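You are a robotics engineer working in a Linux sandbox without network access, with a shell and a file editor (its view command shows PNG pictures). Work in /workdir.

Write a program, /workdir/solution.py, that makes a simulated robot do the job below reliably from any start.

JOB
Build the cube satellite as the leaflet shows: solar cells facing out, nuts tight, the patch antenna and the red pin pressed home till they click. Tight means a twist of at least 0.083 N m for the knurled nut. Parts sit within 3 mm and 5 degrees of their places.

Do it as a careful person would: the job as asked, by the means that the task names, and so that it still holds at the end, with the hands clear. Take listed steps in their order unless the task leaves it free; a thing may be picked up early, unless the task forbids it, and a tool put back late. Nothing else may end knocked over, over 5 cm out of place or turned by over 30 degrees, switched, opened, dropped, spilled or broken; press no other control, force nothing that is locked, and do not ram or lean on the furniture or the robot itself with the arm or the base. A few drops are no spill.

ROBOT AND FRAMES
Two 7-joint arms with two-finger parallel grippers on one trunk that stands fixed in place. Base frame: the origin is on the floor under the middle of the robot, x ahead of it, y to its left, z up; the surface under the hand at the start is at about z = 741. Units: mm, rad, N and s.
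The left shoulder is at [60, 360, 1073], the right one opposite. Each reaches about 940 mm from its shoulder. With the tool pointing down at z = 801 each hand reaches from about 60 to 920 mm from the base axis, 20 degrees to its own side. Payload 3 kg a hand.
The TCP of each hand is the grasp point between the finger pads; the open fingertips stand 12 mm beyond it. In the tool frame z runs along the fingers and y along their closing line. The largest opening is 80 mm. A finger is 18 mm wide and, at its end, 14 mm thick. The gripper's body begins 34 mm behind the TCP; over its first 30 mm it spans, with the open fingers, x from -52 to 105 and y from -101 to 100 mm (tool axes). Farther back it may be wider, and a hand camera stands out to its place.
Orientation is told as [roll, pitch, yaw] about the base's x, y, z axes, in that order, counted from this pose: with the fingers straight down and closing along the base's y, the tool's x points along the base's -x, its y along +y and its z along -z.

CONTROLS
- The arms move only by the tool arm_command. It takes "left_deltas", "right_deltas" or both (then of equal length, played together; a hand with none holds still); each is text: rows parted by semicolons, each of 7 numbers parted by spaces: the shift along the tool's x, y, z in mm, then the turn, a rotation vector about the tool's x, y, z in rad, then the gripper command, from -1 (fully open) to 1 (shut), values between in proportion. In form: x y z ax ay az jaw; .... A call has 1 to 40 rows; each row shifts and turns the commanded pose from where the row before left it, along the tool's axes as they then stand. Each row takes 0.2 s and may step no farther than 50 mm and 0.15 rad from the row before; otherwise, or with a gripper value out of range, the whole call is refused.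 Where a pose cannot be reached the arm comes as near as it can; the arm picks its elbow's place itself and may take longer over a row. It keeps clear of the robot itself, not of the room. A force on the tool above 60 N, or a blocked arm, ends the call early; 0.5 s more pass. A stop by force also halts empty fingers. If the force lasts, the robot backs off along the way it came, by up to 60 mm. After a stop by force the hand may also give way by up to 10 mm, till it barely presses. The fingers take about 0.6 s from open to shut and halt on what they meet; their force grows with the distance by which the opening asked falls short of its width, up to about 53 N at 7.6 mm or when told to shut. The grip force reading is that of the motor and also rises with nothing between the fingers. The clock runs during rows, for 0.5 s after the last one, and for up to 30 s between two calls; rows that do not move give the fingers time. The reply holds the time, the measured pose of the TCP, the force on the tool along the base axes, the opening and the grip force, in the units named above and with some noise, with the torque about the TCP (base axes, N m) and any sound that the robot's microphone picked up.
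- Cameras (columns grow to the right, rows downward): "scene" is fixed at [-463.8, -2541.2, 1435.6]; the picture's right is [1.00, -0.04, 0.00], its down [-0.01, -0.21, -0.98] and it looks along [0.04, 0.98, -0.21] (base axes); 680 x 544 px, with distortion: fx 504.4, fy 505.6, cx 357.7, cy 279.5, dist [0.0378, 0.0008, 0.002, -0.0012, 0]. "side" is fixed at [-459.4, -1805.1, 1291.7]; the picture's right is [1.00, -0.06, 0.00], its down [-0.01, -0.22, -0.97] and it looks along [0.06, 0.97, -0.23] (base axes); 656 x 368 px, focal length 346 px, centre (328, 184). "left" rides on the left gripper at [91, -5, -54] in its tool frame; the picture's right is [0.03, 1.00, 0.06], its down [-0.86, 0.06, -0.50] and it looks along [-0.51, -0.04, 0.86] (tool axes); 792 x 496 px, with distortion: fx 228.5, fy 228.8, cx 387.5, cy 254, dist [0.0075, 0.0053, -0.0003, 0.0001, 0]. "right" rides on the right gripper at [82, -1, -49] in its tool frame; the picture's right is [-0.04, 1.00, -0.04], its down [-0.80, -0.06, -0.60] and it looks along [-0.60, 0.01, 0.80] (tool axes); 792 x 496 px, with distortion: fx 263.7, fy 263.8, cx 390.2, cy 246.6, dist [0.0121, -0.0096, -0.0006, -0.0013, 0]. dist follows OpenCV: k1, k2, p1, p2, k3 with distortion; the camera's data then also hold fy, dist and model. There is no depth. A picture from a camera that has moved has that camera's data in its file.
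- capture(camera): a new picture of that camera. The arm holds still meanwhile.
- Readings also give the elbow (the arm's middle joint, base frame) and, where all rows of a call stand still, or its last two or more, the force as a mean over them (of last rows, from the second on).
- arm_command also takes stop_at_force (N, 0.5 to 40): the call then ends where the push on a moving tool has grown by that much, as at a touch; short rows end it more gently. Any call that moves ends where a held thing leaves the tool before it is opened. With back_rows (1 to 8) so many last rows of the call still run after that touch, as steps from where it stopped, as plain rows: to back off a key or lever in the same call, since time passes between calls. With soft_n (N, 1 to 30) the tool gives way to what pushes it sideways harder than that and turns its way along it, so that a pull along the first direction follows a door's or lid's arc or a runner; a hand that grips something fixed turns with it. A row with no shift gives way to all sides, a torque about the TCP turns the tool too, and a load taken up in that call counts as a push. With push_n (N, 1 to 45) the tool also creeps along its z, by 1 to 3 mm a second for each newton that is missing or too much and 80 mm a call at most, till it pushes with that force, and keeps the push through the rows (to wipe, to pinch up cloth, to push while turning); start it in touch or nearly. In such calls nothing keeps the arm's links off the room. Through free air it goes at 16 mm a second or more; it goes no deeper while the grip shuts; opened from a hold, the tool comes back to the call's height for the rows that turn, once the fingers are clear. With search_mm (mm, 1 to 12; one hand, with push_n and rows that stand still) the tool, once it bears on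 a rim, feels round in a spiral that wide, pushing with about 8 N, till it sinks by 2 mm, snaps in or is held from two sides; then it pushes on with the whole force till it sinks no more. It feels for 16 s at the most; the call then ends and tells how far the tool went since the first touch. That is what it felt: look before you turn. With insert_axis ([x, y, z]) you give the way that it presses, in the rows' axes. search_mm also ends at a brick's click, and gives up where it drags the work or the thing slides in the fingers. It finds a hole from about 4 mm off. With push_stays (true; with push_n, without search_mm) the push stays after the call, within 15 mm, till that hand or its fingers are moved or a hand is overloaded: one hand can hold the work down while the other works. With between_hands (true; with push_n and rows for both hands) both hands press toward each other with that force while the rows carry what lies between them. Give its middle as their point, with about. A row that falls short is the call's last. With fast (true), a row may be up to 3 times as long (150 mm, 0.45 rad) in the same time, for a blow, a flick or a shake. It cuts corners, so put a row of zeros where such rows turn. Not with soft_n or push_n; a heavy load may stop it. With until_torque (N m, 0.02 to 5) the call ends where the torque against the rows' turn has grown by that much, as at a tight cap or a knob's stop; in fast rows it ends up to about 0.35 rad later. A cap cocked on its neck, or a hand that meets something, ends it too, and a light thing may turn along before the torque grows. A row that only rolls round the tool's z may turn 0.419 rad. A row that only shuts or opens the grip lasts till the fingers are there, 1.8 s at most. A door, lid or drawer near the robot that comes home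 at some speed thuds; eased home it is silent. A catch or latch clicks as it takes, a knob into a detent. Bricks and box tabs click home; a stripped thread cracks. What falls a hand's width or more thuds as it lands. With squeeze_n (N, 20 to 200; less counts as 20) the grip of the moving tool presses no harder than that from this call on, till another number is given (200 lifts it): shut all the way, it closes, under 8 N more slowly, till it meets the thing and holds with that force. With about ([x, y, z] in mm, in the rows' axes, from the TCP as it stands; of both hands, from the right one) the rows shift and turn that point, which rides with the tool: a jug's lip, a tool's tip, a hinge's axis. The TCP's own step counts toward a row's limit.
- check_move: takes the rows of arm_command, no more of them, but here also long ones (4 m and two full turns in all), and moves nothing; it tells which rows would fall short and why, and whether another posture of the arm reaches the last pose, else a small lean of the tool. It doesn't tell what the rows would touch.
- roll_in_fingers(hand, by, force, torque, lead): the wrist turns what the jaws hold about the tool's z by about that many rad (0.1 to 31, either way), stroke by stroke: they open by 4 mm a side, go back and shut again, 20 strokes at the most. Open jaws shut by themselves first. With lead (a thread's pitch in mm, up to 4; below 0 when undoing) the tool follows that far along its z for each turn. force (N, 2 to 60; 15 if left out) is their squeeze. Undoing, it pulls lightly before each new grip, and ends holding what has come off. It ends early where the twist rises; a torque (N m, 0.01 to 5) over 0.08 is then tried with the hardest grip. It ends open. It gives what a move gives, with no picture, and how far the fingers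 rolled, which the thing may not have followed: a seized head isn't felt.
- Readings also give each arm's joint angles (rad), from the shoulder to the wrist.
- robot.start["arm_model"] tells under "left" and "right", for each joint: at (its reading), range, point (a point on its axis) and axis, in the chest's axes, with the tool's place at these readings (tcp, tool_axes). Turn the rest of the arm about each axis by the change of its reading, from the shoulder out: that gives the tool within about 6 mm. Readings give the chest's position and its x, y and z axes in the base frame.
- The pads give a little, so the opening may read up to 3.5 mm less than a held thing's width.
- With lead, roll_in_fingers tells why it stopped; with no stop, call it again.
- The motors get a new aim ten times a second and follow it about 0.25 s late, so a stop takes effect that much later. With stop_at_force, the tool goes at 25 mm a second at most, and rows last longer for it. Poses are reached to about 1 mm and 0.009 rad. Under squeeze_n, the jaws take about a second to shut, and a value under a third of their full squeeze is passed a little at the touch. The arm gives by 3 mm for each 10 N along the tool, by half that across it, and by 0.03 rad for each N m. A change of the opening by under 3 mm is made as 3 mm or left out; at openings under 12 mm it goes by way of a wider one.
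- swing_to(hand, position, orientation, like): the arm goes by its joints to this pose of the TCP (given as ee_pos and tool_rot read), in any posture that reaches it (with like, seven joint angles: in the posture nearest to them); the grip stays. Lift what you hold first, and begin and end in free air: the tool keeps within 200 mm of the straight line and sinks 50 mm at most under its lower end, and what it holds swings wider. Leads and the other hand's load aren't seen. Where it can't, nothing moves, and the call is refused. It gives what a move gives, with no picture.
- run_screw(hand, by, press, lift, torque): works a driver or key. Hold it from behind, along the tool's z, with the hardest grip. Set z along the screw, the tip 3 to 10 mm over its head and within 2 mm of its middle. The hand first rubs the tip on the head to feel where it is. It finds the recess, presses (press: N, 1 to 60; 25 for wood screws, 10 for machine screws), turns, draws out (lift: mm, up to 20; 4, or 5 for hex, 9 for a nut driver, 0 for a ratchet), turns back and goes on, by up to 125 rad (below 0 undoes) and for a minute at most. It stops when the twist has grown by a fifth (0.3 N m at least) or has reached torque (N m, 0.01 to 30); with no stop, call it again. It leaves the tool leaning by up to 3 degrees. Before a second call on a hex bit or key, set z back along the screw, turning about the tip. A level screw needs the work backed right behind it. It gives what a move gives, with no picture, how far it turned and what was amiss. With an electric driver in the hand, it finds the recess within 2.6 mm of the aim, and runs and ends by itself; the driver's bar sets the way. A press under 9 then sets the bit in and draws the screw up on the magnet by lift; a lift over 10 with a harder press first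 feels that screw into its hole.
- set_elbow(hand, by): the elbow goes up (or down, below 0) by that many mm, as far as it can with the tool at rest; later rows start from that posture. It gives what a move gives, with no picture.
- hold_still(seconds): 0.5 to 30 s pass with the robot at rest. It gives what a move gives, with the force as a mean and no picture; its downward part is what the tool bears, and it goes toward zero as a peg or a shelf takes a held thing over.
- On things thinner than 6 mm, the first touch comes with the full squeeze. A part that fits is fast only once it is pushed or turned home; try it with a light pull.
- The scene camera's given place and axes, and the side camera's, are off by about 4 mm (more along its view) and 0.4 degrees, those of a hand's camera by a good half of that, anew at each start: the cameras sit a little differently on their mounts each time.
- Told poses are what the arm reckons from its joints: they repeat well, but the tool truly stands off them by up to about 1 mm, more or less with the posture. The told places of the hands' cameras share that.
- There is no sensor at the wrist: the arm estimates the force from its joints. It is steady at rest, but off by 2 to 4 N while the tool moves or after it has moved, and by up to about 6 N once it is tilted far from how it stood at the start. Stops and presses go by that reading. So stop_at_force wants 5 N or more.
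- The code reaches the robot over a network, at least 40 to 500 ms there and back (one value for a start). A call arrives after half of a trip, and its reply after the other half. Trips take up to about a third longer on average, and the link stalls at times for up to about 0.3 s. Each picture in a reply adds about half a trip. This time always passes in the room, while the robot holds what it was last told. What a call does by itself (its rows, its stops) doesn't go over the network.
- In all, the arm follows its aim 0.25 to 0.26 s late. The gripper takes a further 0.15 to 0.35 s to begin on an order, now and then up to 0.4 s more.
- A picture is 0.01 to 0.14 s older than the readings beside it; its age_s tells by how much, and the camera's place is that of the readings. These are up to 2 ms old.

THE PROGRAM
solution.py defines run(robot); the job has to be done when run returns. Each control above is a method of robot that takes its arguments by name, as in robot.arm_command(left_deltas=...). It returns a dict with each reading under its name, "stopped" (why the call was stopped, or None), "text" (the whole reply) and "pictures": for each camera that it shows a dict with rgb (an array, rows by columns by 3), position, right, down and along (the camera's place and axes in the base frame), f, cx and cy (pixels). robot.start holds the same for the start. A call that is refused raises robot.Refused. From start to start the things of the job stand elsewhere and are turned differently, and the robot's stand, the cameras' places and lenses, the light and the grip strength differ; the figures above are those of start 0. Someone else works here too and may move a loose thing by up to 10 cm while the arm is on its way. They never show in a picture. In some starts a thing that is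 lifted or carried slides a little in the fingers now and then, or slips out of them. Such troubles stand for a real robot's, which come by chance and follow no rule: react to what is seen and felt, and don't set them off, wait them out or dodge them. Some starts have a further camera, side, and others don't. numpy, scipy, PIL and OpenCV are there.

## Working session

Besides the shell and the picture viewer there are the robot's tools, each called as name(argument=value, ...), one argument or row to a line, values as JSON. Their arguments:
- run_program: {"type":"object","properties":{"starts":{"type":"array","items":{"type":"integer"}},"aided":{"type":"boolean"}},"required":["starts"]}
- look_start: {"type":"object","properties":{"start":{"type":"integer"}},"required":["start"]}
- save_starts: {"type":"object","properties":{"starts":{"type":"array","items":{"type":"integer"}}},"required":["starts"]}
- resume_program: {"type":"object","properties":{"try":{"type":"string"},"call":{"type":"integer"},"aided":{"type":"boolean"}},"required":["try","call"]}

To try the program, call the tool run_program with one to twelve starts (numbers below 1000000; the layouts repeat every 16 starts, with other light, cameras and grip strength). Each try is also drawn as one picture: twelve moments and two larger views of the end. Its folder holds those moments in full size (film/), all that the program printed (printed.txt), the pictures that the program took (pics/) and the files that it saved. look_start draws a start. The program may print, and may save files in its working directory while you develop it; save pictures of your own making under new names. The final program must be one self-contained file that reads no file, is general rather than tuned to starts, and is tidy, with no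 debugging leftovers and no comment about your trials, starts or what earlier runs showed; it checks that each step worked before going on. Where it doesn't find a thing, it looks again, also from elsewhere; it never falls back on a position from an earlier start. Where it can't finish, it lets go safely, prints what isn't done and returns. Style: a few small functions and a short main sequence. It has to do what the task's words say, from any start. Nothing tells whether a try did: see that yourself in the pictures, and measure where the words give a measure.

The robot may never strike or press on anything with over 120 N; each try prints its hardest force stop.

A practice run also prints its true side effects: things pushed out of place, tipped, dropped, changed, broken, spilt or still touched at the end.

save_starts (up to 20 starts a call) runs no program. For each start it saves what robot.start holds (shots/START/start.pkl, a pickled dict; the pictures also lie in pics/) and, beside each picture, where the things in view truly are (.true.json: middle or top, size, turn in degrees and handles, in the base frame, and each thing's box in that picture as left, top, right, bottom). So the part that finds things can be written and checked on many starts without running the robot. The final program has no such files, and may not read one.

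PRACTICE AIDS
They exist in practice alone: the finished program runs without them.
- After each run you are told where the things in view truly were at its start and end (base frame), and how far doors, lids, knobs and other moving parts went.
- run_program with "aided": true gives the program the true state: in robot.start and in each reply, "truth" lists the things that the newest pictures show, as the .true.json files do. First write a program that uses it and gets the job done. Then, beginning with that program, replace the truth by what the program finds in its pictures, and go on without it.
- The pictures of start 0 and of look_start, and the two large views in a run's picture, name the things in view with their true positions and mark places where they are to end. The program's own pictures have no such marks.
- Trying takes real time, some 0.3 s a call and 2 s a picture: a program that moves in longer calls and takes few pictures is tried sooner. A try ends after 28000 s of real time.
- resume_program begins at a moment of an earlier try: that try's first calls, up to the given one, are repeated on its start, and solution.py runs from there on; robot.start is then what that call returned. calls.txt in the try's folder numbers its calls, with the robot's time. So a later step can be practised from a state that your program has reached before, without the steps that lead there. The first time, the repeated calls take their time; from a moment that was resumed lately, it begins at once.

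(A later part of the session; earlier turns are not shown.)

View /workdir/v/m1.png

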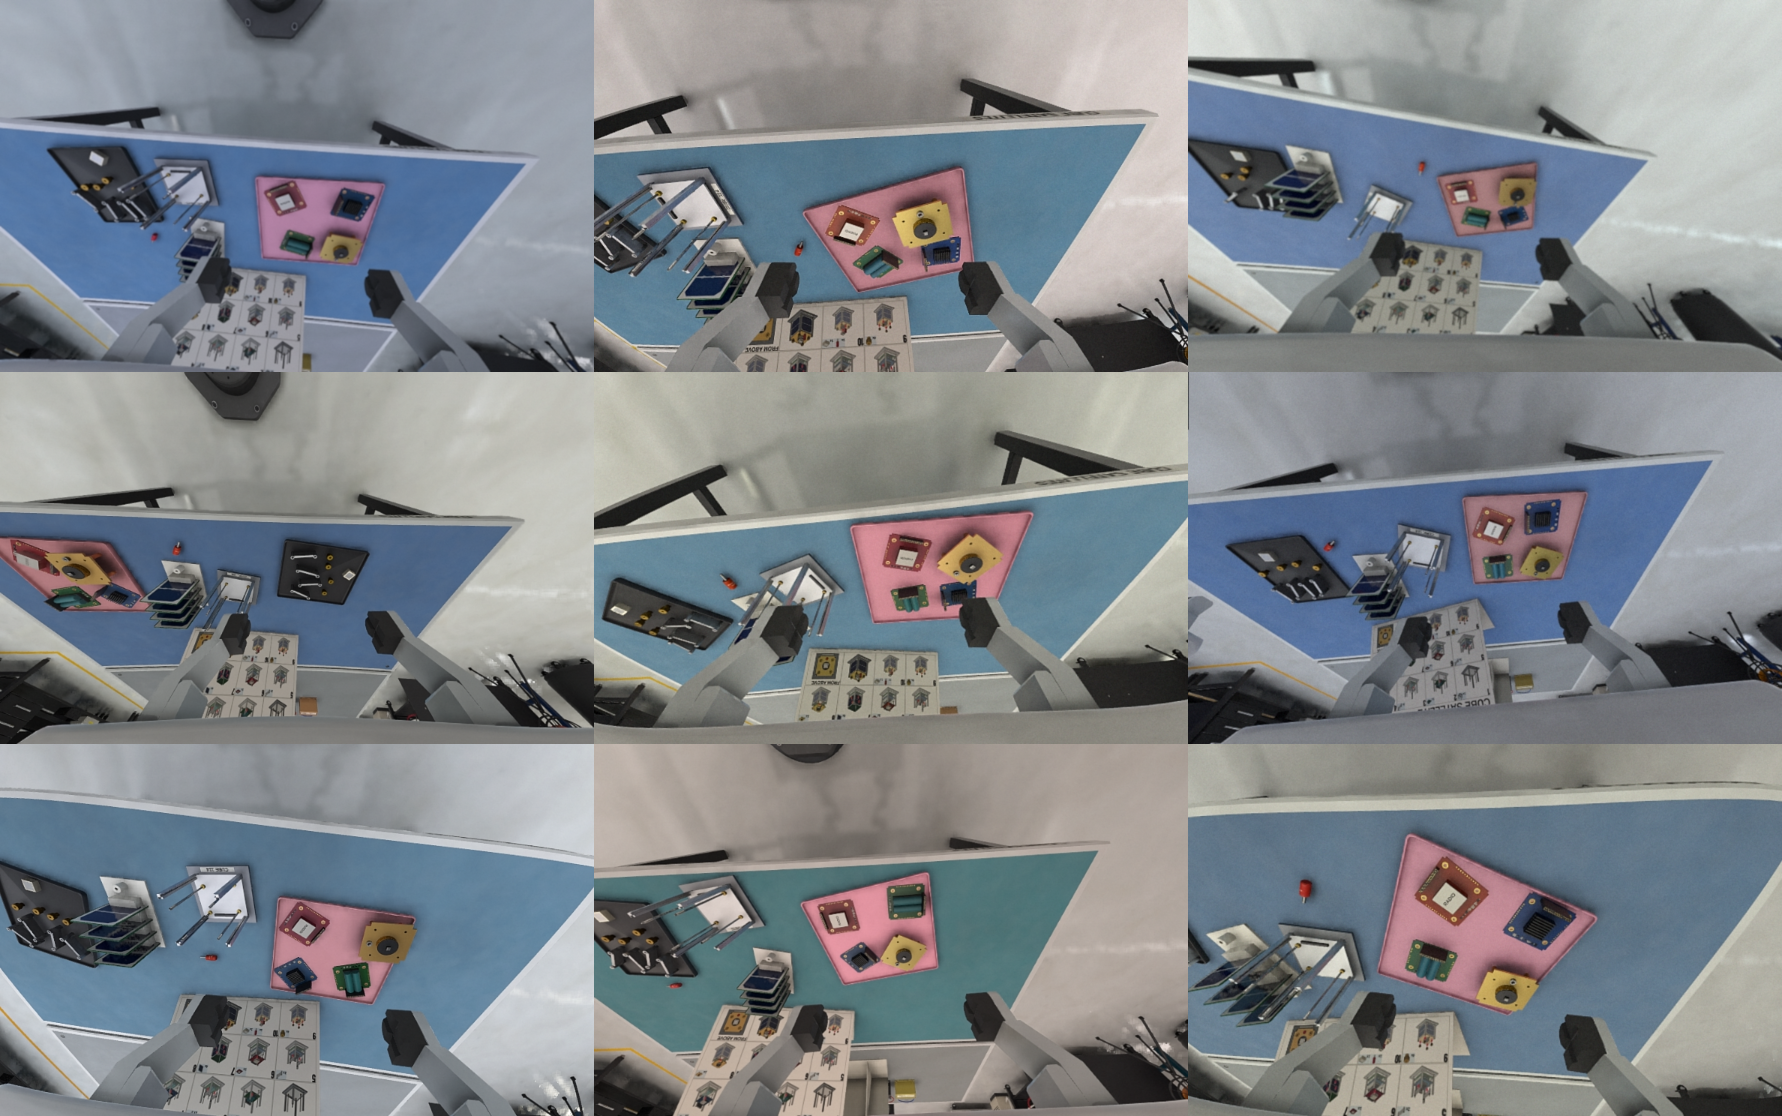

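```bash
cd /workdir && python3 -c "
import json,pickle,glob
for s in range(16):
    seen={}
    for f in glob.glob(f'shots/{s}/pics/*.true.json'):
        for t in json.load(open(f))['things']:
            seen[(t['name'],tuple(t['centre']))]=t
    out=[]
    for k in sorted(seen):
        t=seen[k]
        if t['name'] in('satellite frame',): out.append('F%s y%d s%d z%d'%(t['centre'][:2],t['yaw'],t['size'][0],t['foot_top_z'][0]))
    p=[seen[k] for k in sorted(seen) if k[0]=='solar panel']
    out.append('P%s..%s %s'%(p[0]['centre'][:2],p[-1]['centre'][:2],[q['yaw'] for q in p]))
    for n in ('battery board','computer board','radio board','antenna deck','knurled nut','spacer bar'):
        out.append(n[:3]+str([tuple(map(int,seen[k]['centre'][:2])) for k in sorted(seen) if k[0]==n]).replace(' ',''))
    print(s,' '.join(out), set(k[0] for k in seen)-{'battery board','computer board','radio board','antenna deck','knurled nut','spacer bar','solar panel','satellite frame'}, set(t['tilt'] for t in seen.values()))
"
```

```text
0 F[645.0, -115.0] y92 s127 z741 P[818.0, -105.0]..[919.0, -121.0] [-99.0, -99.0, -99.0, -99.0] bat[(829,164)] com[(681,295)] rad[(675,128)] ant[(812,284)] knu[(642,-310),(654,-253),(663,-342)] spa[(702,-382),(718,-256),(726,-283),(731,-333)] set() {0, 1}
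1 F[641.0, 29.0] y-172 s128 z749 P[798.0, 31.0]..[901.0, 38.0] [-86.0, -86.0, -86.0, -86.0] bat[(814,366)] com[(777,506)] rad[(700,311)] ant[(670,446)] knu[(670,-204),(680,-147),(704,-237)] spa[(734,-137),(743,-183),(769,-269),(782,-231)] set() {0, 1}
2 F[837.0, 9.0] y-30 s125 z735 P[707.0, -152.0]..[806.0, -169.0] [-100.0, -100.0, -100.0, -100.0] bat[(873,294)] com[(857,419)] rad[(770,246)] ant[(741,400)] knu[(711,-315),(736,-338),(749,-239)] spa[(800,-401),(809,-275),(810,-304),(815,-338)] set() {0, 1}
3 F[782.0, 80.0] y-107 s125 z747 P[732.0, -65.0]..[831.0, -85.0] [-101.0, -101.0, -101.0, -101.0] bat[(788,-414)] com[(789,-287)] rad[(646,-399)] ant[(668,-274)] knu[(700,354),(753,365),(800,349)] spa[(659,287),(713,297),(755,303),(792,275)] set() {0, 1}
4 F[668.0, 68.0] y22 s122 z732 P[752.0, -47.0]..[846.0, -19.0] [-73.0, -73.0, -73.0, -73.0] bat[(735,299)] com[(724,412)] rad[(598,287)] ant[(600,403)] knu[(722,-247),(740,-301),(767,-337)] spa[(765,-185),(769,-243),(831,-268),(861,-296)] set() {0, 1}
5 F[705.0, 78.0] y-111 s127 z750 P[761.0, -71.0]..[863.0, -77.0] [-93.0, -93.0, -93.0, -93.0] bat[(791,274)] com[(646,391)] rad[(659,270)] ant[(771,393)] knu[(700,-260),(707,-307),(718,-216)] spa[(780,-252),(785,-324),(790,-285),(800,-367)] set() {0, 1}
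6 F[688.0, 39.0] y-88 s120 z750 P[715.0, -170.0]..[812.0, -177.0] [-94.0, -94.0, -94.0, -94.0] bat[(886,323)] com[(889,186)] rad[(747,202)] ant[(764,367)] knu[(737,-391),(750,-363),(762,-332)] spa[(782,-433),(805,-471),(809,-387),(830,-350)] set() {0, 1}
7 F[631.0, -86.0] y95 s123 z738 P[816.0, -54.0]..[910.0, -84.0] [-108.0, -108.0, -108.0, -108.0] bat[(661,323)] com[(814,192)] rad[(684,164)] ant[(790,310)] knu[(669,-309),(689,-363),(695,-298)] spa[(734,-421),(741,-334),(749,-372),(772,-315)] set() {0, 1}
8 F[786.0, 24.0] y88 s128 z740 P[803.0, -131.0]..[900.0, -94.0] [-69.0, -69.0, -69.0, -69.0] bat[(777,229)] com[(663,411)] rad[(627,267)] ant[(806,380)] knu[(707,-333),(730,-256),(734,-292)] spa[(765,-348),(795,-393),(798,-313),(801,-257)] set() {0, 1}
9 F[668.0, -30.0] y-138 s129 z735 P[804.0, -186.0]..[907.0, -200.0] [-98.0, -98.0, -98.0, -98.0] bat[(821,232)] com[(688,375)] rad[(692,229)] ant[(846,389)] knu[(767,-350),(774,-399),(796,-293)] spa[(822,-445),(830,-399),(851,-318),(865,-360)] set() {0, 1}
10 F[717.0, 72.0] y-101 s129 z733 P[723.0, -111.0]..[827.0, -114.0] [-92.0, -92.0, -92.0, -92.0] bat[(780,251)] com[(692,400)] rad[(643,295)] ant[(829,391)] knu[(740,-325),(766,-300),(777,-273)] spa[(772,-408),(811,-393),(834,-350),(857,-320)] set() {0, 1}
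11 F[695.0, 53.0] y-28 s130 z749 P[713.0, -125.0]..[818.0, -121.0] [-88.0, -88.0, -88.0, -88.0] bat[(675,418)] com[(823,264)] rad[(686,281)] ant[(840,411)] knu[(766,-266),(775,-340),(783,-302)] spa[(828,-247),(851,-328),(860,-290),(868,-370)] set() {0, 1}
12 F[700.0, 77.0] y110 s129 z737 P[763.0, -67.0]..[866.0, -81.0] [-98.0, -98.0, -98.0, -98.0] bat[(750,293)] com[(626,449)] rad[(604,320)] ant[(757,460)] knu[(760,-252),(794,-331),(796,-302)] spa[(813,-236),(843,-319),(858,-269),(869,-365)] set() {0, 1}
13 F[630.0, -12.0] y-15 s126 z732 P[798.0, -150.0]..[887.0, -99.0] [-60.0, -60.0, -60.0, -60.0] bat[(851,212)] com[(708,384)] rad[(703,221)] ant[(856,358)] knu[(728,-366),(728,-277),(752,-407)] spa[(789,-276),(833,-306),(834,-399),(835,-357)] set() {0, 1}
14 F[885.0, -21.0] y66 s126 z747 P[773.0, -223.0]..[870.0, -194.0] [-73.0, -73.0, -73.0, -73.0] bat[(794,177)] com[(667,316)] rad[(675,188)] ant[(812,287)] knu[(676,-404),(703,-411),(727,-387)] spa[(680,-505),(720,-463),(754,-445),(779,-411)] set() {0, 1}
15 F[626.0, -138.0] y1 s127 z745 P[784.0, -124.0]..[885.0, -136.0] [-97.0, -97.0, -97.0, -97.0] bat[(845,-328)] com[(817,-501)] rad[(707,-467)] ant[(674,-326)] knu[(727,243),(764,207),(786,182)] spa[(772,307),(821,287),(855,252),(886,213)] set() {0, 1}
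```

```bash
cd /workdir && cat > lib0.py <<'EOF'
import numpy as np, pickle
from scipy.spatial.transform import Rotation as Rot
R0 = np.diag([-1.0, 1.0, -1.0])
def rpy2R(r): return Rot.from_euler('xyz', r).as_matrix() @ R0
def R2rpy(R): return Rot.from_matrix(R @ R0).as_euler('xyz')
class Arm:
    def __init__(s, robot, side):
        s.robot, s.side = robot, side
        s.take(robot.start); s.jaw=-1
    def take(s, r):
        s.r = r
        s.p = np.array(r[s.side+'_ee_pos']); s.R = rpy2R(r[s.side+'_tool_rot'])
        return r
    def rows(s, p, R, step=45, turn=0.14):
        rv = Rot.from_matrix(s.R.T @ R).as_rotvec()
        d = np.array(p) - s.p
        n = int(max(1, np.ceil(np.linalg.norm(d)/step), np.ceil(np.linalg.norm(rv)/turn)))
        out=[]; Rc=s.R
        for i in range(n):
            out.append(list(Rc.T@d/n)+list(rv/n)+[s.jaw]); Rc = Rc@Rot.from_rotvec(rv/n).as_matrix()
        return out
    def send(s, rows, **kw):
        t = '; '.join(' '.join('%.4f'%v for v in r) for r in rows)
        return s.take(s.robot.arm_command(**{s.side+'_deltas': t}, **kw))
    def go(s, p, rpy=None, step=45, **kw):
        R = s.R if rpy is None else rpy2R(rpy)
        r = s.send(s.rows(p, R, step), **kw)
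        print(s.side, 'go', np.round(p,1), rpy, '->', s.p, r[s.side+'_tool_rot'], r['stopped'], r[s.side+'_joint angles'], r[s.side+'_wrist_force'], list(r['pictures']))
        return r
    def snap(s, name):
        r = s.robot.capture(camera=s.side)
        pickle.dump(r, open(name+'.pkl','wb'))
        return r
EOF
cat lib0.py > solution.py; cat >> solution.py <<'EOF'
def run(robot):
    L, R = Arm(robot,'left'), Arm(robot,'right')
    print(robot.start.get('truth'))
    print([m for m in dir(robot) if not m.startswith('_')])
    r = R.go([510,-350,1050],[0,0,0]); print(r['text'])
    L.go([760,60,1000],[0,-0.5,0]); r=L.snap('a'); print(r['text'], r.keys())
    L.go([860,60,980],[0,-0.6,0]); L.snap('b')
    L.go([900,60,960],[0,-0.6,0]); L.snap('c')
    L.go([760,210,900],[0,0.2,0]); L.snap('d')
    L.go([500,300,1000],[0,0,0])
    R.go([700,-310,900],[0,0.3,0]); R.snap('e')
    R.go([650,-115,950],[0,0.3,0]); R.snap('f')
    R.go([800,-115,930],[0,0,0]); R.snap('g')
EOF
```

```text
(no output)
```

run_program(
  starts=[0],
  aided=true,
)

```text
start 0: the program ran to its end; ended at 18 s after 16 calls; force stops 0; side effects: none; picture: runs/002_start0/film.png
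truly, at the start (base frame, mm): satellite frame middle [645.0, -115.0, 804.0], turned 92.0 degrees; battery board middle [829.0, 164.0, 759.0], turned -17.0 degrees; spacer bar middle [718.0, -256.0, 759.0], turned -68.0 degrees; spacer bar middle [726.0, -283.0, 759.0], turned -68.0 degrees; computer board middle [681.0, 295.0, 759.0], turned 168.0 degrees; spacer bar middle [731.0, -333.0, 759.0], turned 94.0 degrees; spacer bar middle [702.0, -382.0, 759.0], turned 117.0 degrees; radio board middle [675.0, 128.0, 753.0], turned 116.0 degrees; antenna deck middle [812.0, 284.0, 769.0], turned 80.0 degrees; solar panel middle [818.0, -105.0, 792.0], turned -99.0 degrees; solar panel middle [852.0, -110.0, 792.0], turned -99.0 degrees; solar panel middle [886.0, -116.0, 792.0], turned -99.0 degrees; solar panel middle [919.0, -121.0, 792.0], turned -99.0 degrees; knurled nut middle [654.0, -253.0, 754.0], turned -36.0 degrees; knurled nut middle [642.0, -310.0, 754.0], turned 131.0 degrees; knurled nut middle [663.0, -342.0, 754.0], turned -165.0 degrees
truly, at the end (base frame, mm): satellite frame middle [645.0, -115.0, 804.0], turned 92.0 degrees; battery board middle [829.0, 164.0, 759.0], turned -17.0 degrees; spacer bar middle [718.0, -256.0, 759.0], turned -68.0 degrees; spacer bar middle [726.0, -283.0, 759.0], turned -68.0 degrees; computer board middle [681.0, 295.0, 759.0], turned 168.0 degrees; spacer bar middle [731.0, -333.0, 759.0], turned 94.0 degrees; spacer bar middle [702.0, -382.0, 759.0], turned 117.0 degrees; radio board middle [675.0, 128.0, 753.0], turned 116.0 degrees; antenna deck middle [812.0, 284.0, 769.0], turned 80.0 degrees; solar panel middle [818.0, -105.0, 792.0], turned -99.0 degrees; solar panel middle [852.0, -110.0, 792.0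], turned -99.0 degrees; solar panel middle [886.0, -116.0, 792.0], turned -99.0 degrees; solar panel middle [919.0, -121.0, 792.0], turned -99.0 degrees; knurled nut middle [654.0, -253.0, 754.0], turned -36.0 degrees; knurled nut middle [663.0, -342.0, 754.0], turned -165.0 degrees; knurled nut middle [665.0, -373.0, 754.0], turned -55.0 degrees
[16.0, 16.0, 17.0], 'yaw': 131.0, 'tilt': 0, 'foot_top_z': [745.0, 762.0]}, {'name': 'knurled nut', 'centre': [663.0, -342.0, 754.0], 'size': [16.0, 16.0, 17.0], 'yaw': -165.0, 'tilt': 0, 'foot_top_z': [745.0, 762.0]}]
['Refused', 'start']
right go [ 510 -350 1050] [0, 0, 0] -> [ 510.  -348.6 1050.1] [0.0, 0.002, 0.0] None [0.073, -0.267, -0.045, 2.419, -0.014, 0.99, 0.037] [0.5, 0.4, -0.7] []
time_s: 2.0
left_ee_pos: [525.4, 157.9, 1056.8]
left_tool_rot: [0.0, 0.0, 0.0]
left_wrist_force: [0.5, 0.4, 0.5]
left_ft_torque: [0.01, 0.03, -0.05]
left_gripper_width: 80.0
left_finger_force: 0.1
left_joint angles: [0.325, -0.103, 0.084, 2.229, 0.01, 1.018, 0.401]
left_elbow: [104.1, 338.0, 1395.8]
right_ee_pos: [510.0, -348.6, 1050.1]
right_tool_rot: [0.0, 0.002, 0.0]
right_wrist_force: [0.5, 0.4, -0.7]
right_ft_torque: [-0.2, 0.06, -0.11]
right_gripper_width: 80.0
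right_finger_force: 0.1
right_joint angles: [0.073, -0.267, -0.045, 2.419, -0.014, 0.99, 0.037]
right_elbow: [55.9, -364.1, 1400.1]
right joints allow a turn about the tool's z of: [2.094, -3.84]
chest position: [0.1, -0.0, 1073.1]
chest axes: [[1.0, 0.0, 0.0], [0.0, 1.0, 0.0], [0.0, 0.0, 1.0]]
left go [ 760   60 1000] [0, -0.5, 0] -> [ 759.5   60.3 1000.7] [-0.002, -0.496, 0.004] None [0.421, 0.534, 0.0, 1.644, -0.387, 0.539, 0.716] [-0.6, 2.2, 1.9] []
taken dict_keys(['stopped', 'text', 'taken', 'truth', 'pictures'])
left go [860  60 980] [0, -0.6, 0] -> [859.8  59.7 980.3] [0.0, -0.601, -0.002] None [0.389, 0.862, -0.019, 1.19, -0.375, 0.555, 0.646] [-0.6, -0.3, 2.8] []
left go [900  60 960] [0, -0.6, 0] -> [900.4  60.2 960. ] [-0.002, -0.601, -0.002] None [0.361, 1.105, 0.005, 0.81, -0.328, 0.682, 0.559] [-0.9, 1.4, 3.3] []
left go [760 210 900] [0, 0.2, 0] -> [760.1 209.6 900. ] [0.002, 0.199, 0.002] None [0.093, 0.848, 0.166, 1.204, -0.087, 1.292, 0.248] [-0.4, 1.5, 2.9] []
left go [ 500  300 1000] [0, 0, 0] -> [ 500.7  300.  1000.1] [0.0, -0.002, 0.002] None [-0.028, -0.216, 0.162, 2.506, 0.047, 0.846, 0.101] [-1.6, 0.6, 1.1] []
right go [ 700 -310  900] [0, 0.3, 0] -> [ 700.4 -310.7  900.5] [-0.002, 0.296, 0.0] None [0.087, 0.648, -0.019, 1.529, 0.033, 1.262, 0.054] [1.3, -1.7, 1.0] []
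right go [ 650 -115  950] [0, 0.3, 0] -> [ 650.6 -116.9  949.9] [0.0, 0.3, -0.002] None [0.297, 0.564, 0.079, 1.541, 0.066, 1.319, 0.344] [1.1, 0.1, -0.2] []
right go [ 800 -115  930] [0, 0, 0] -> [ 799.3 -114.5  930. ] [0.0, 0.002, 0.002] None [0.305, 0.932, 0.026, 0.997, -0.023, 1.213, 0.328] [-1.6, 1.0, 0.5] []
```

```bash
cd /workdir && ls -R runs/002_start0 | head -60; cat runs/002_start0/calls.txt | cut -c1-200
```

```text
runs/002_start0:
a.pkl
b.pkl
c.pkl
calls.txt
d.pkl
e.pkl
f.pkl
film
film.png
g.pkl
pics
printed.txt
solution.py

runs/002_start0/film:
00_0s.png
01_0s.png
02_5s.png
03_5s.png
04_5s.png
05_12s.png
06_12s.png
07_18s.png
08_18s.png
09_18s.png
10_18s.png
11_18s.png

runs/002_start0/pics:
000_left.json
000_left.png
000_right.json
000_right.png
000_scene.json
000_scene.png
000_side.json
000_side.png
003_left.json
003_left.png
006_left.json
006_left.png
008_left.json
008_left.png
010_left.json
010_left.png
014_right.json
014_right.png
016_right.json
016_right.png
019_right.json
019_right.png
1 2.0 s arm_command
2 3.8 s arm_command
3 4.0 s capture
4 5.3 s arm_command
5 5.4 s capture
6 6.5 s arm_command
7 6.7 s capture
8 8.8 s arm_command
9 9.0 s capture
10 11.8 s arm_command
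11 13.7 s arm_command
12 13.8 s capture
13 16.3 s arm_command
14 16.4 s capture
15 18.1 s arm_command
16 18.2 s capture
```

View /workdir/runs/002_start0/film.png

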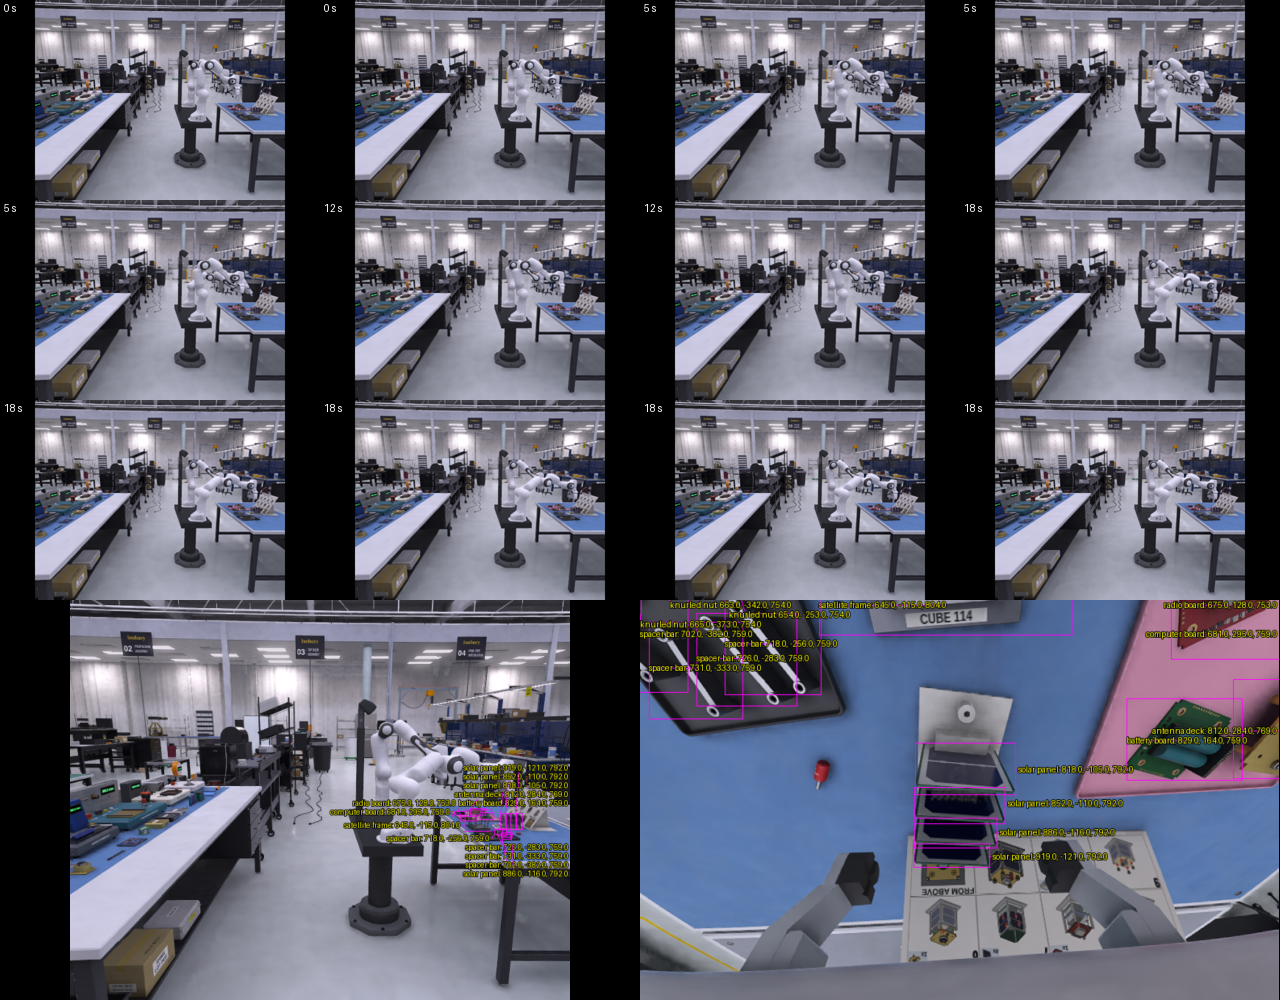

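```bash
cd /workdir && python3 -c "
import cv2,numpy as np
for n in ['003_left','006_left','008_left','010_left','014_right','016_right','019_right']:
    i=cv2.imread(f'runs/002_start0/pics/{n}.png')
    cv2.imwrite(f'v/{n}.png',cv2.resize(i[::-1,::-1],None,fx=2,fy=2,interpolation=cv2.INTER_CUBIC))
"
```

```text
(no output)
```

View /workdir/v/008_left.png

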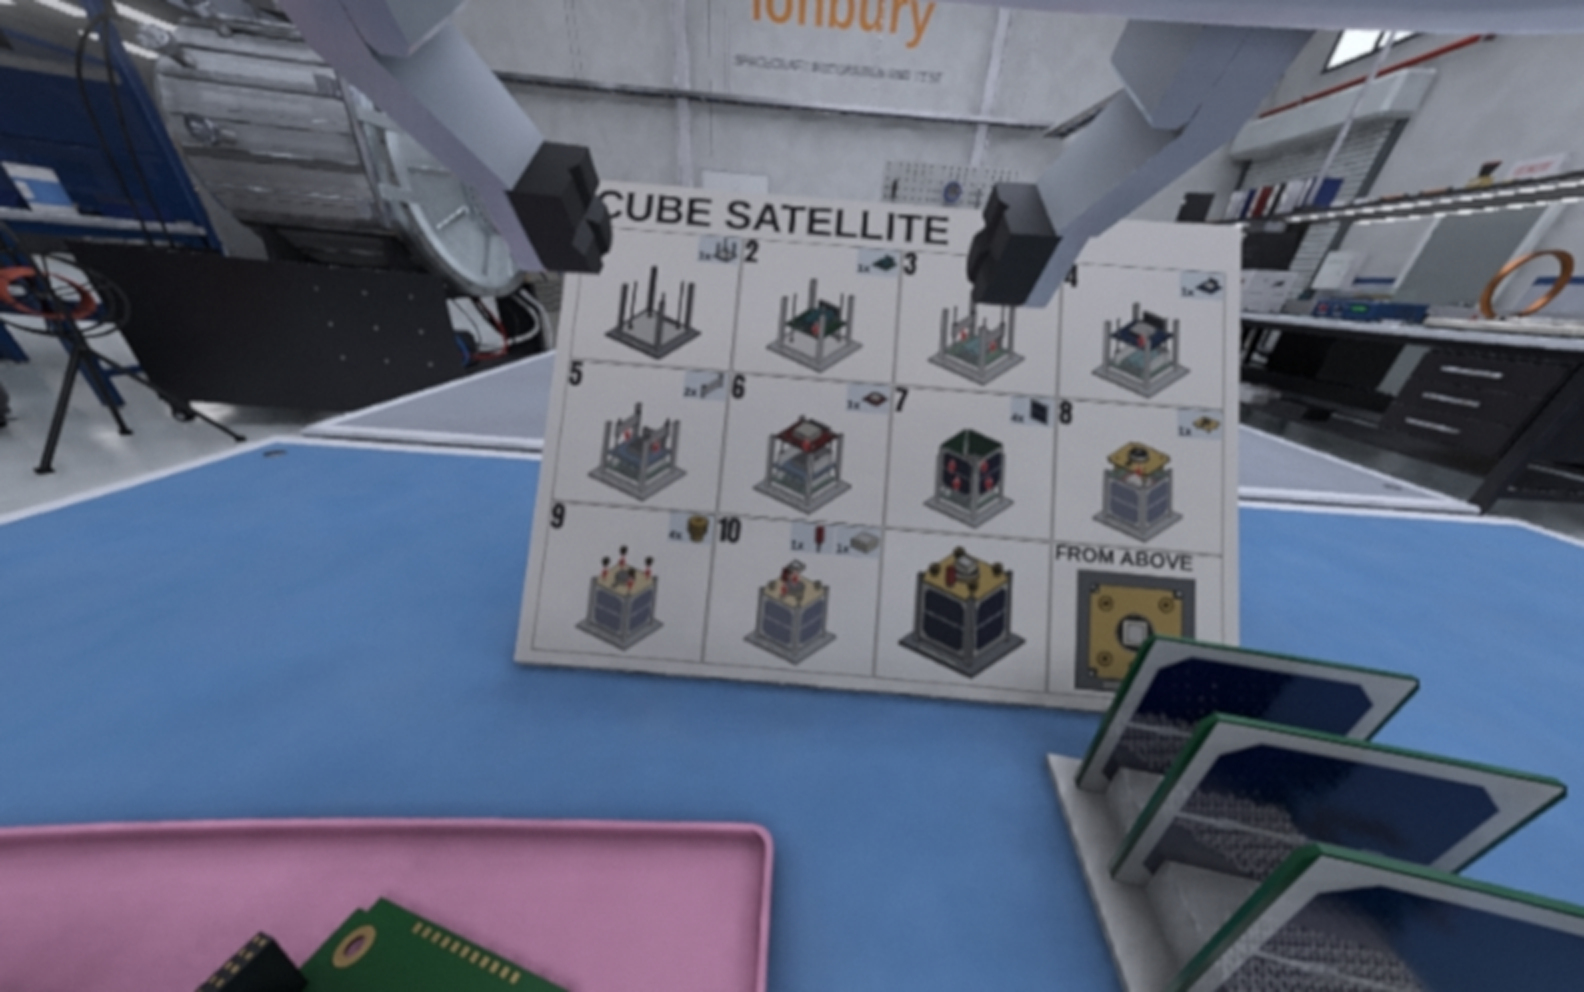

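View /workdir/v/010_left.png

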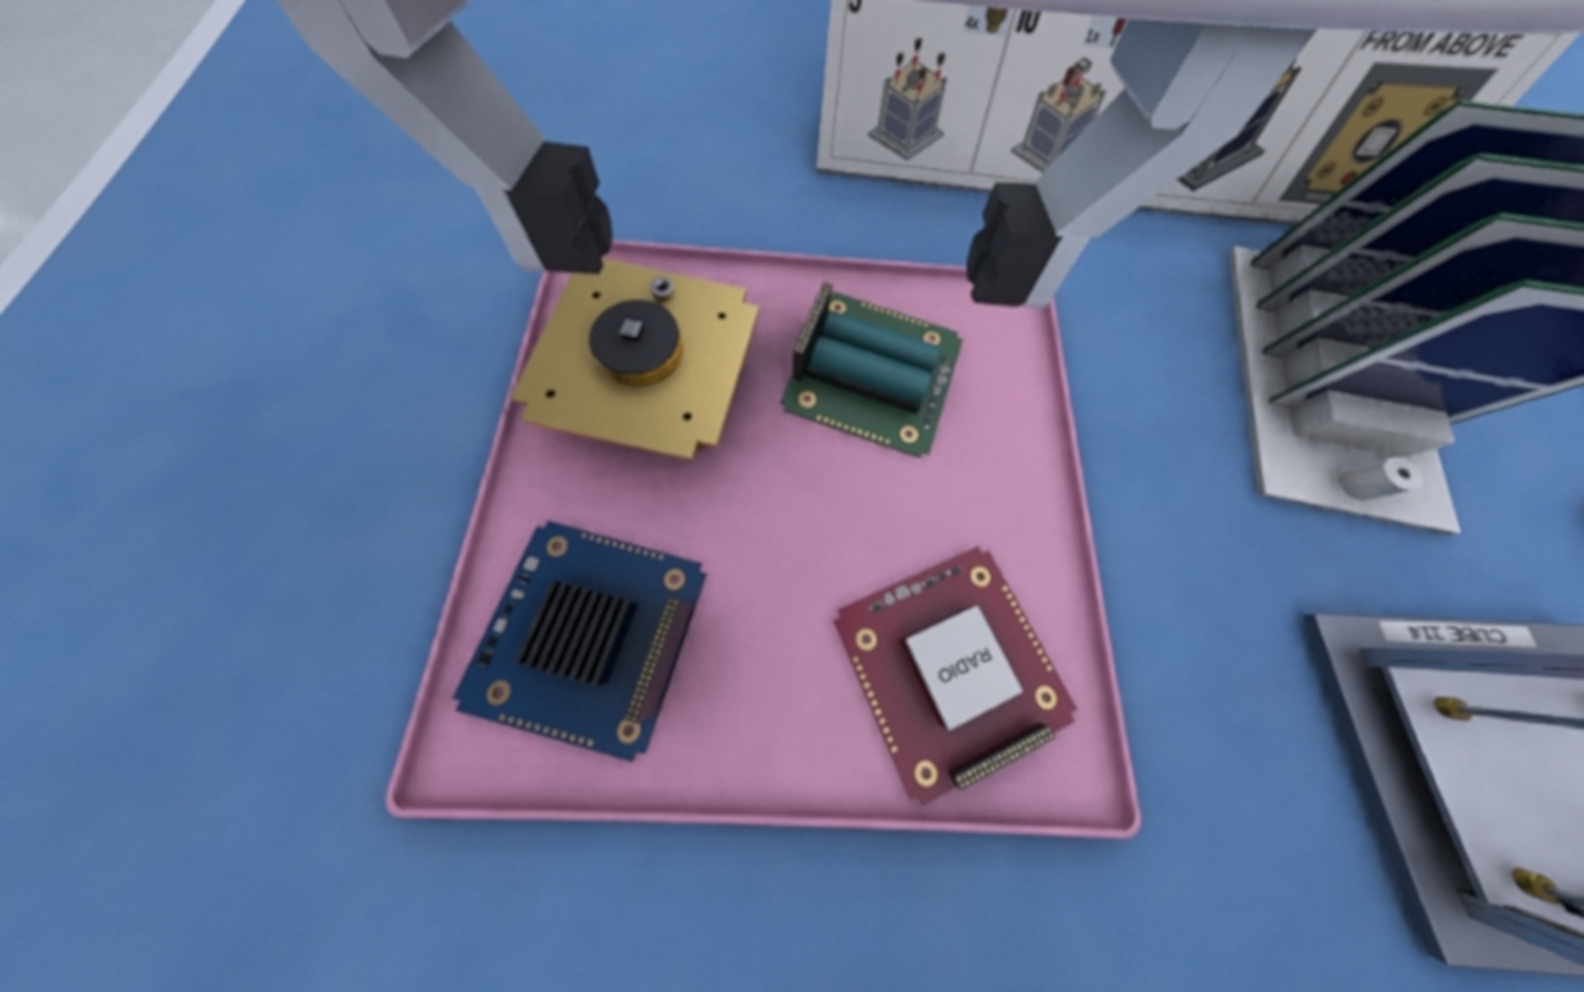

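View /workdir/v/014_right.png

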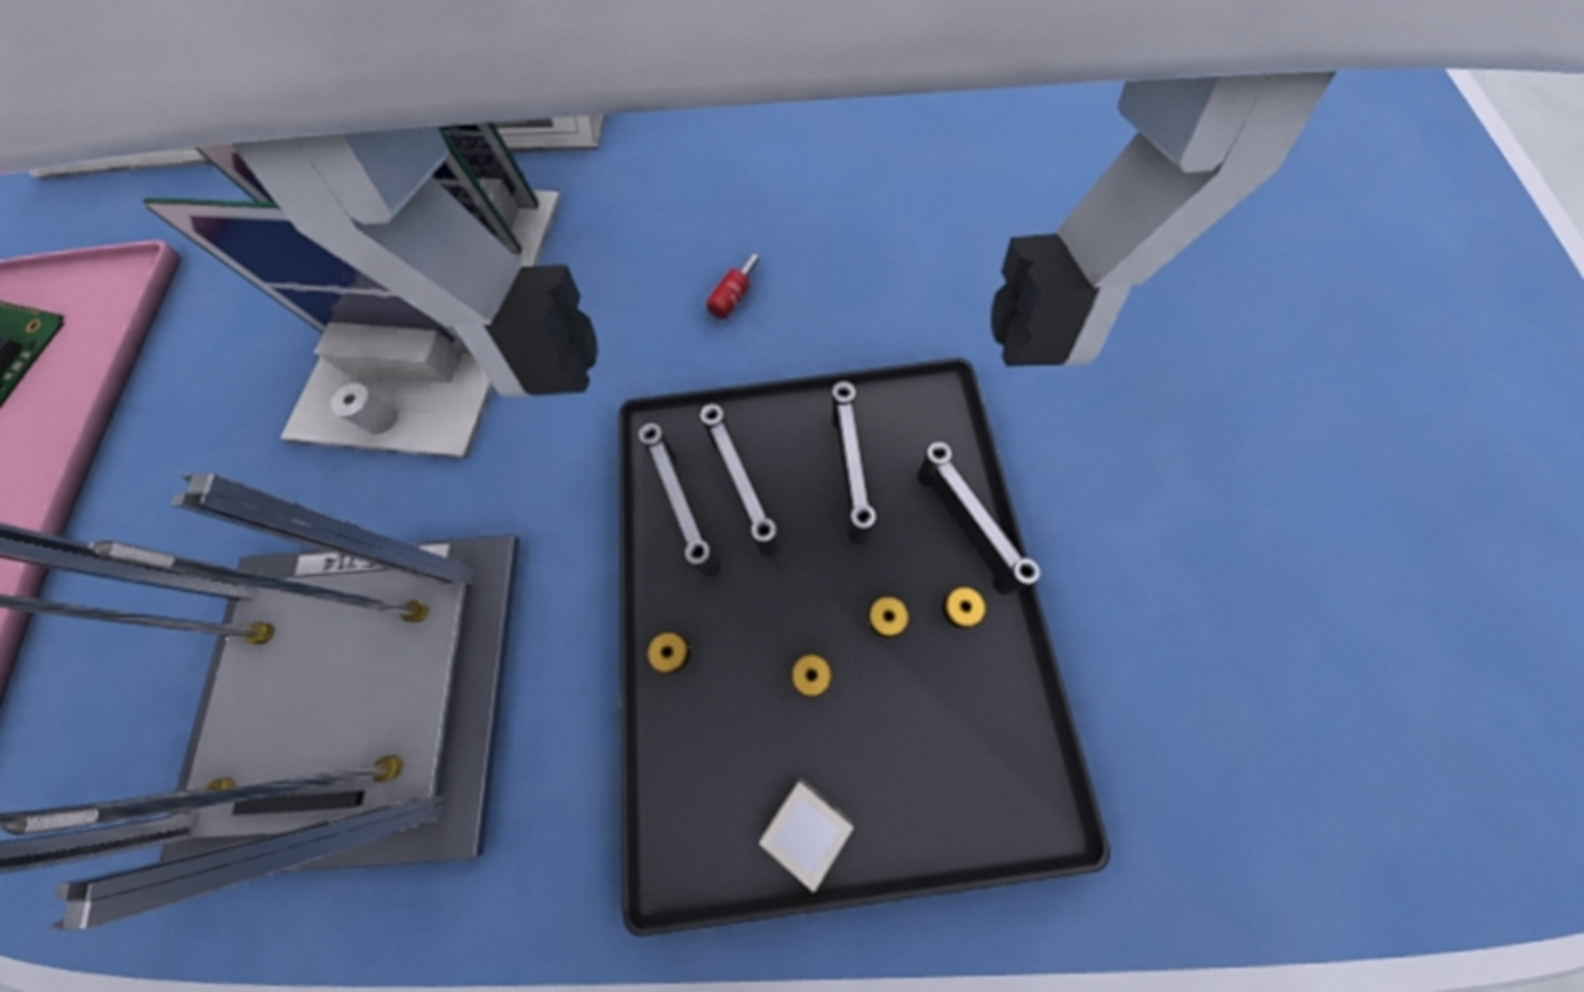

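View /workdir/v/016_right.png

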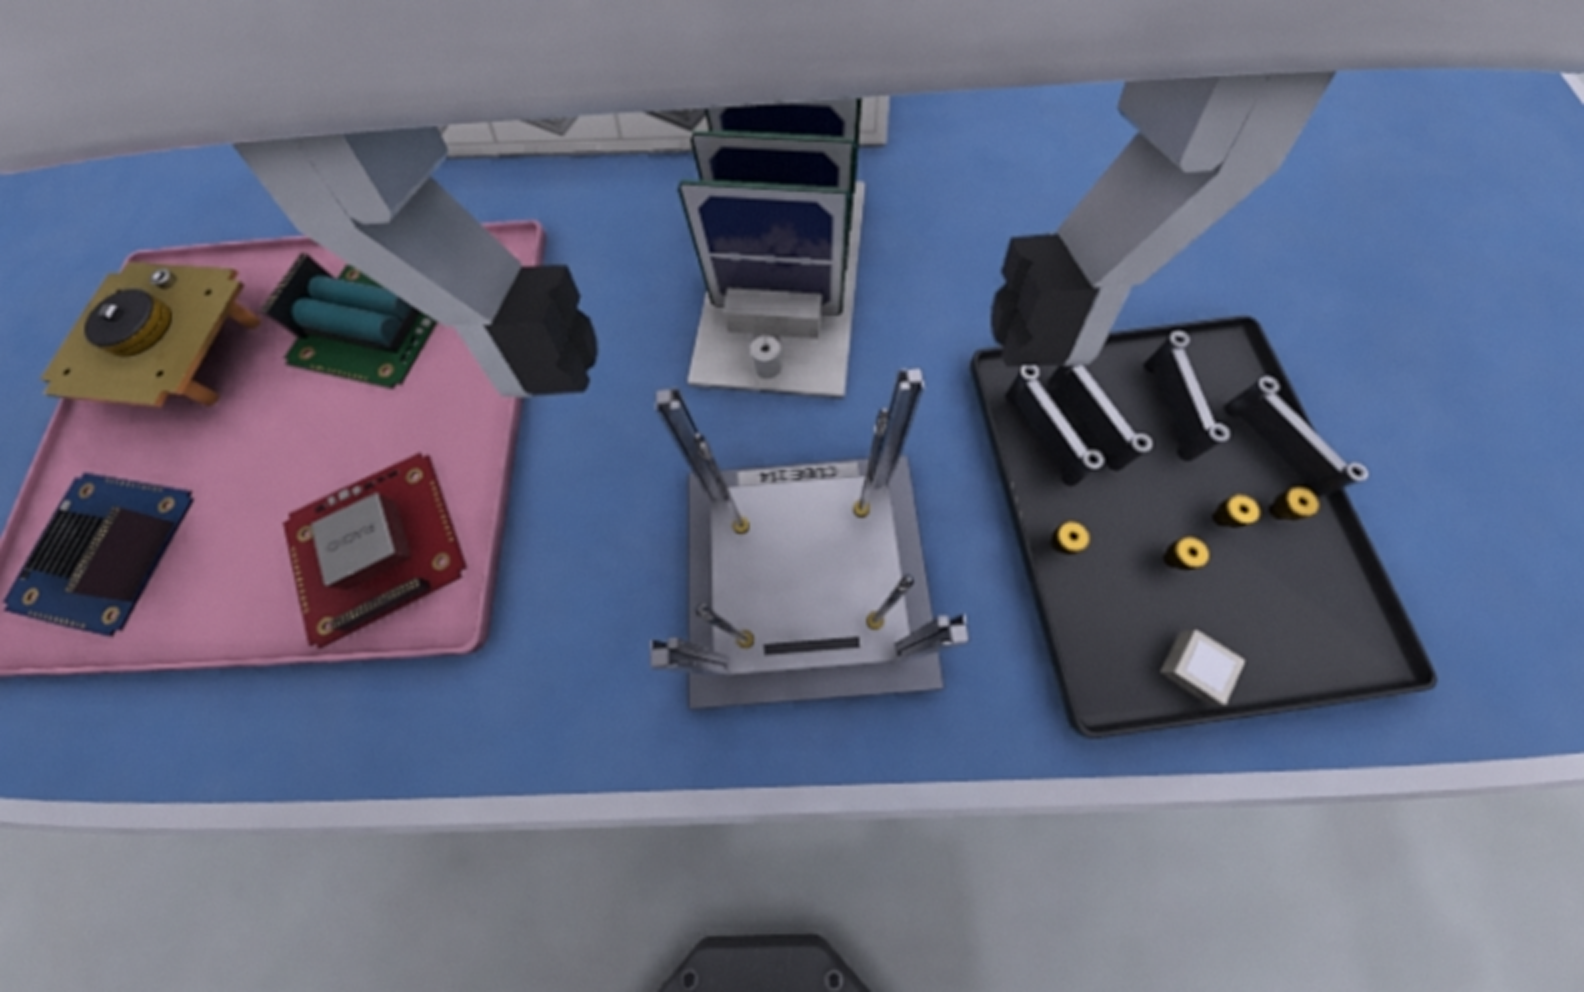

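```bash
cd /workdir && cat lib0.py > solution.py; cat >> solution.py <<'EOF'
def run(robot):
    L, R = Arm(robot,'left'), Arm(robot,'right')
    R.go([510,-400,1050],[0,0,0])
    L.go([760,100,1000],[0,-0.5,0])
    L.go([900,110,960],[0,-0.6,0]); L.snap('a')
    L.go([940,110,930],[0,-0.6,0]); L.snap('b')
    L.go([950,60,900],[0,-0.6,0]); L.snap('c')
    L.go([900,100,980],[0,-0.6,0])
    L.go([500,300,1000],[0,0,0])
    R.go([800,-50,1000],[0,-0.5,0])
    R.go([940,-50,960],[0,-0.5,0]); R.snap('e')
    R.go([950,-20,930],[0,-0.5,0]); R.snap('f')
EOF
python3 - <<'EOF'
import pickle,numpy as np
r=pickle.load(open('/workdir/runs/002_start0/c.pkl','rb'))['pictures']['left']
def ray(p,u,v):
    d=p['along']+p['right']*(u-p['cx'])/p['f']+p['down']*(v-p['cy'])/p['fy']; return p['position'],d/np.linalg.norm(d)
for U,V in[(516,660),(1050,703)]:
    o,d=ray(r,791-U/2,495-V/2); print(o+d*(741-o[2])/d[2])
r2=pickle.load(open('/workdir/runs/002_start0/b.pkl','rb'))['pictures']['left']
print(r['position'],r2['position'])
EOF
```

```text
[987.3047175  203.01912373 741.        ]
[973.10730169 -99.32985217 741.        ]
[794.6  55.2 953.3] [754.3  54.8 973.2]
```

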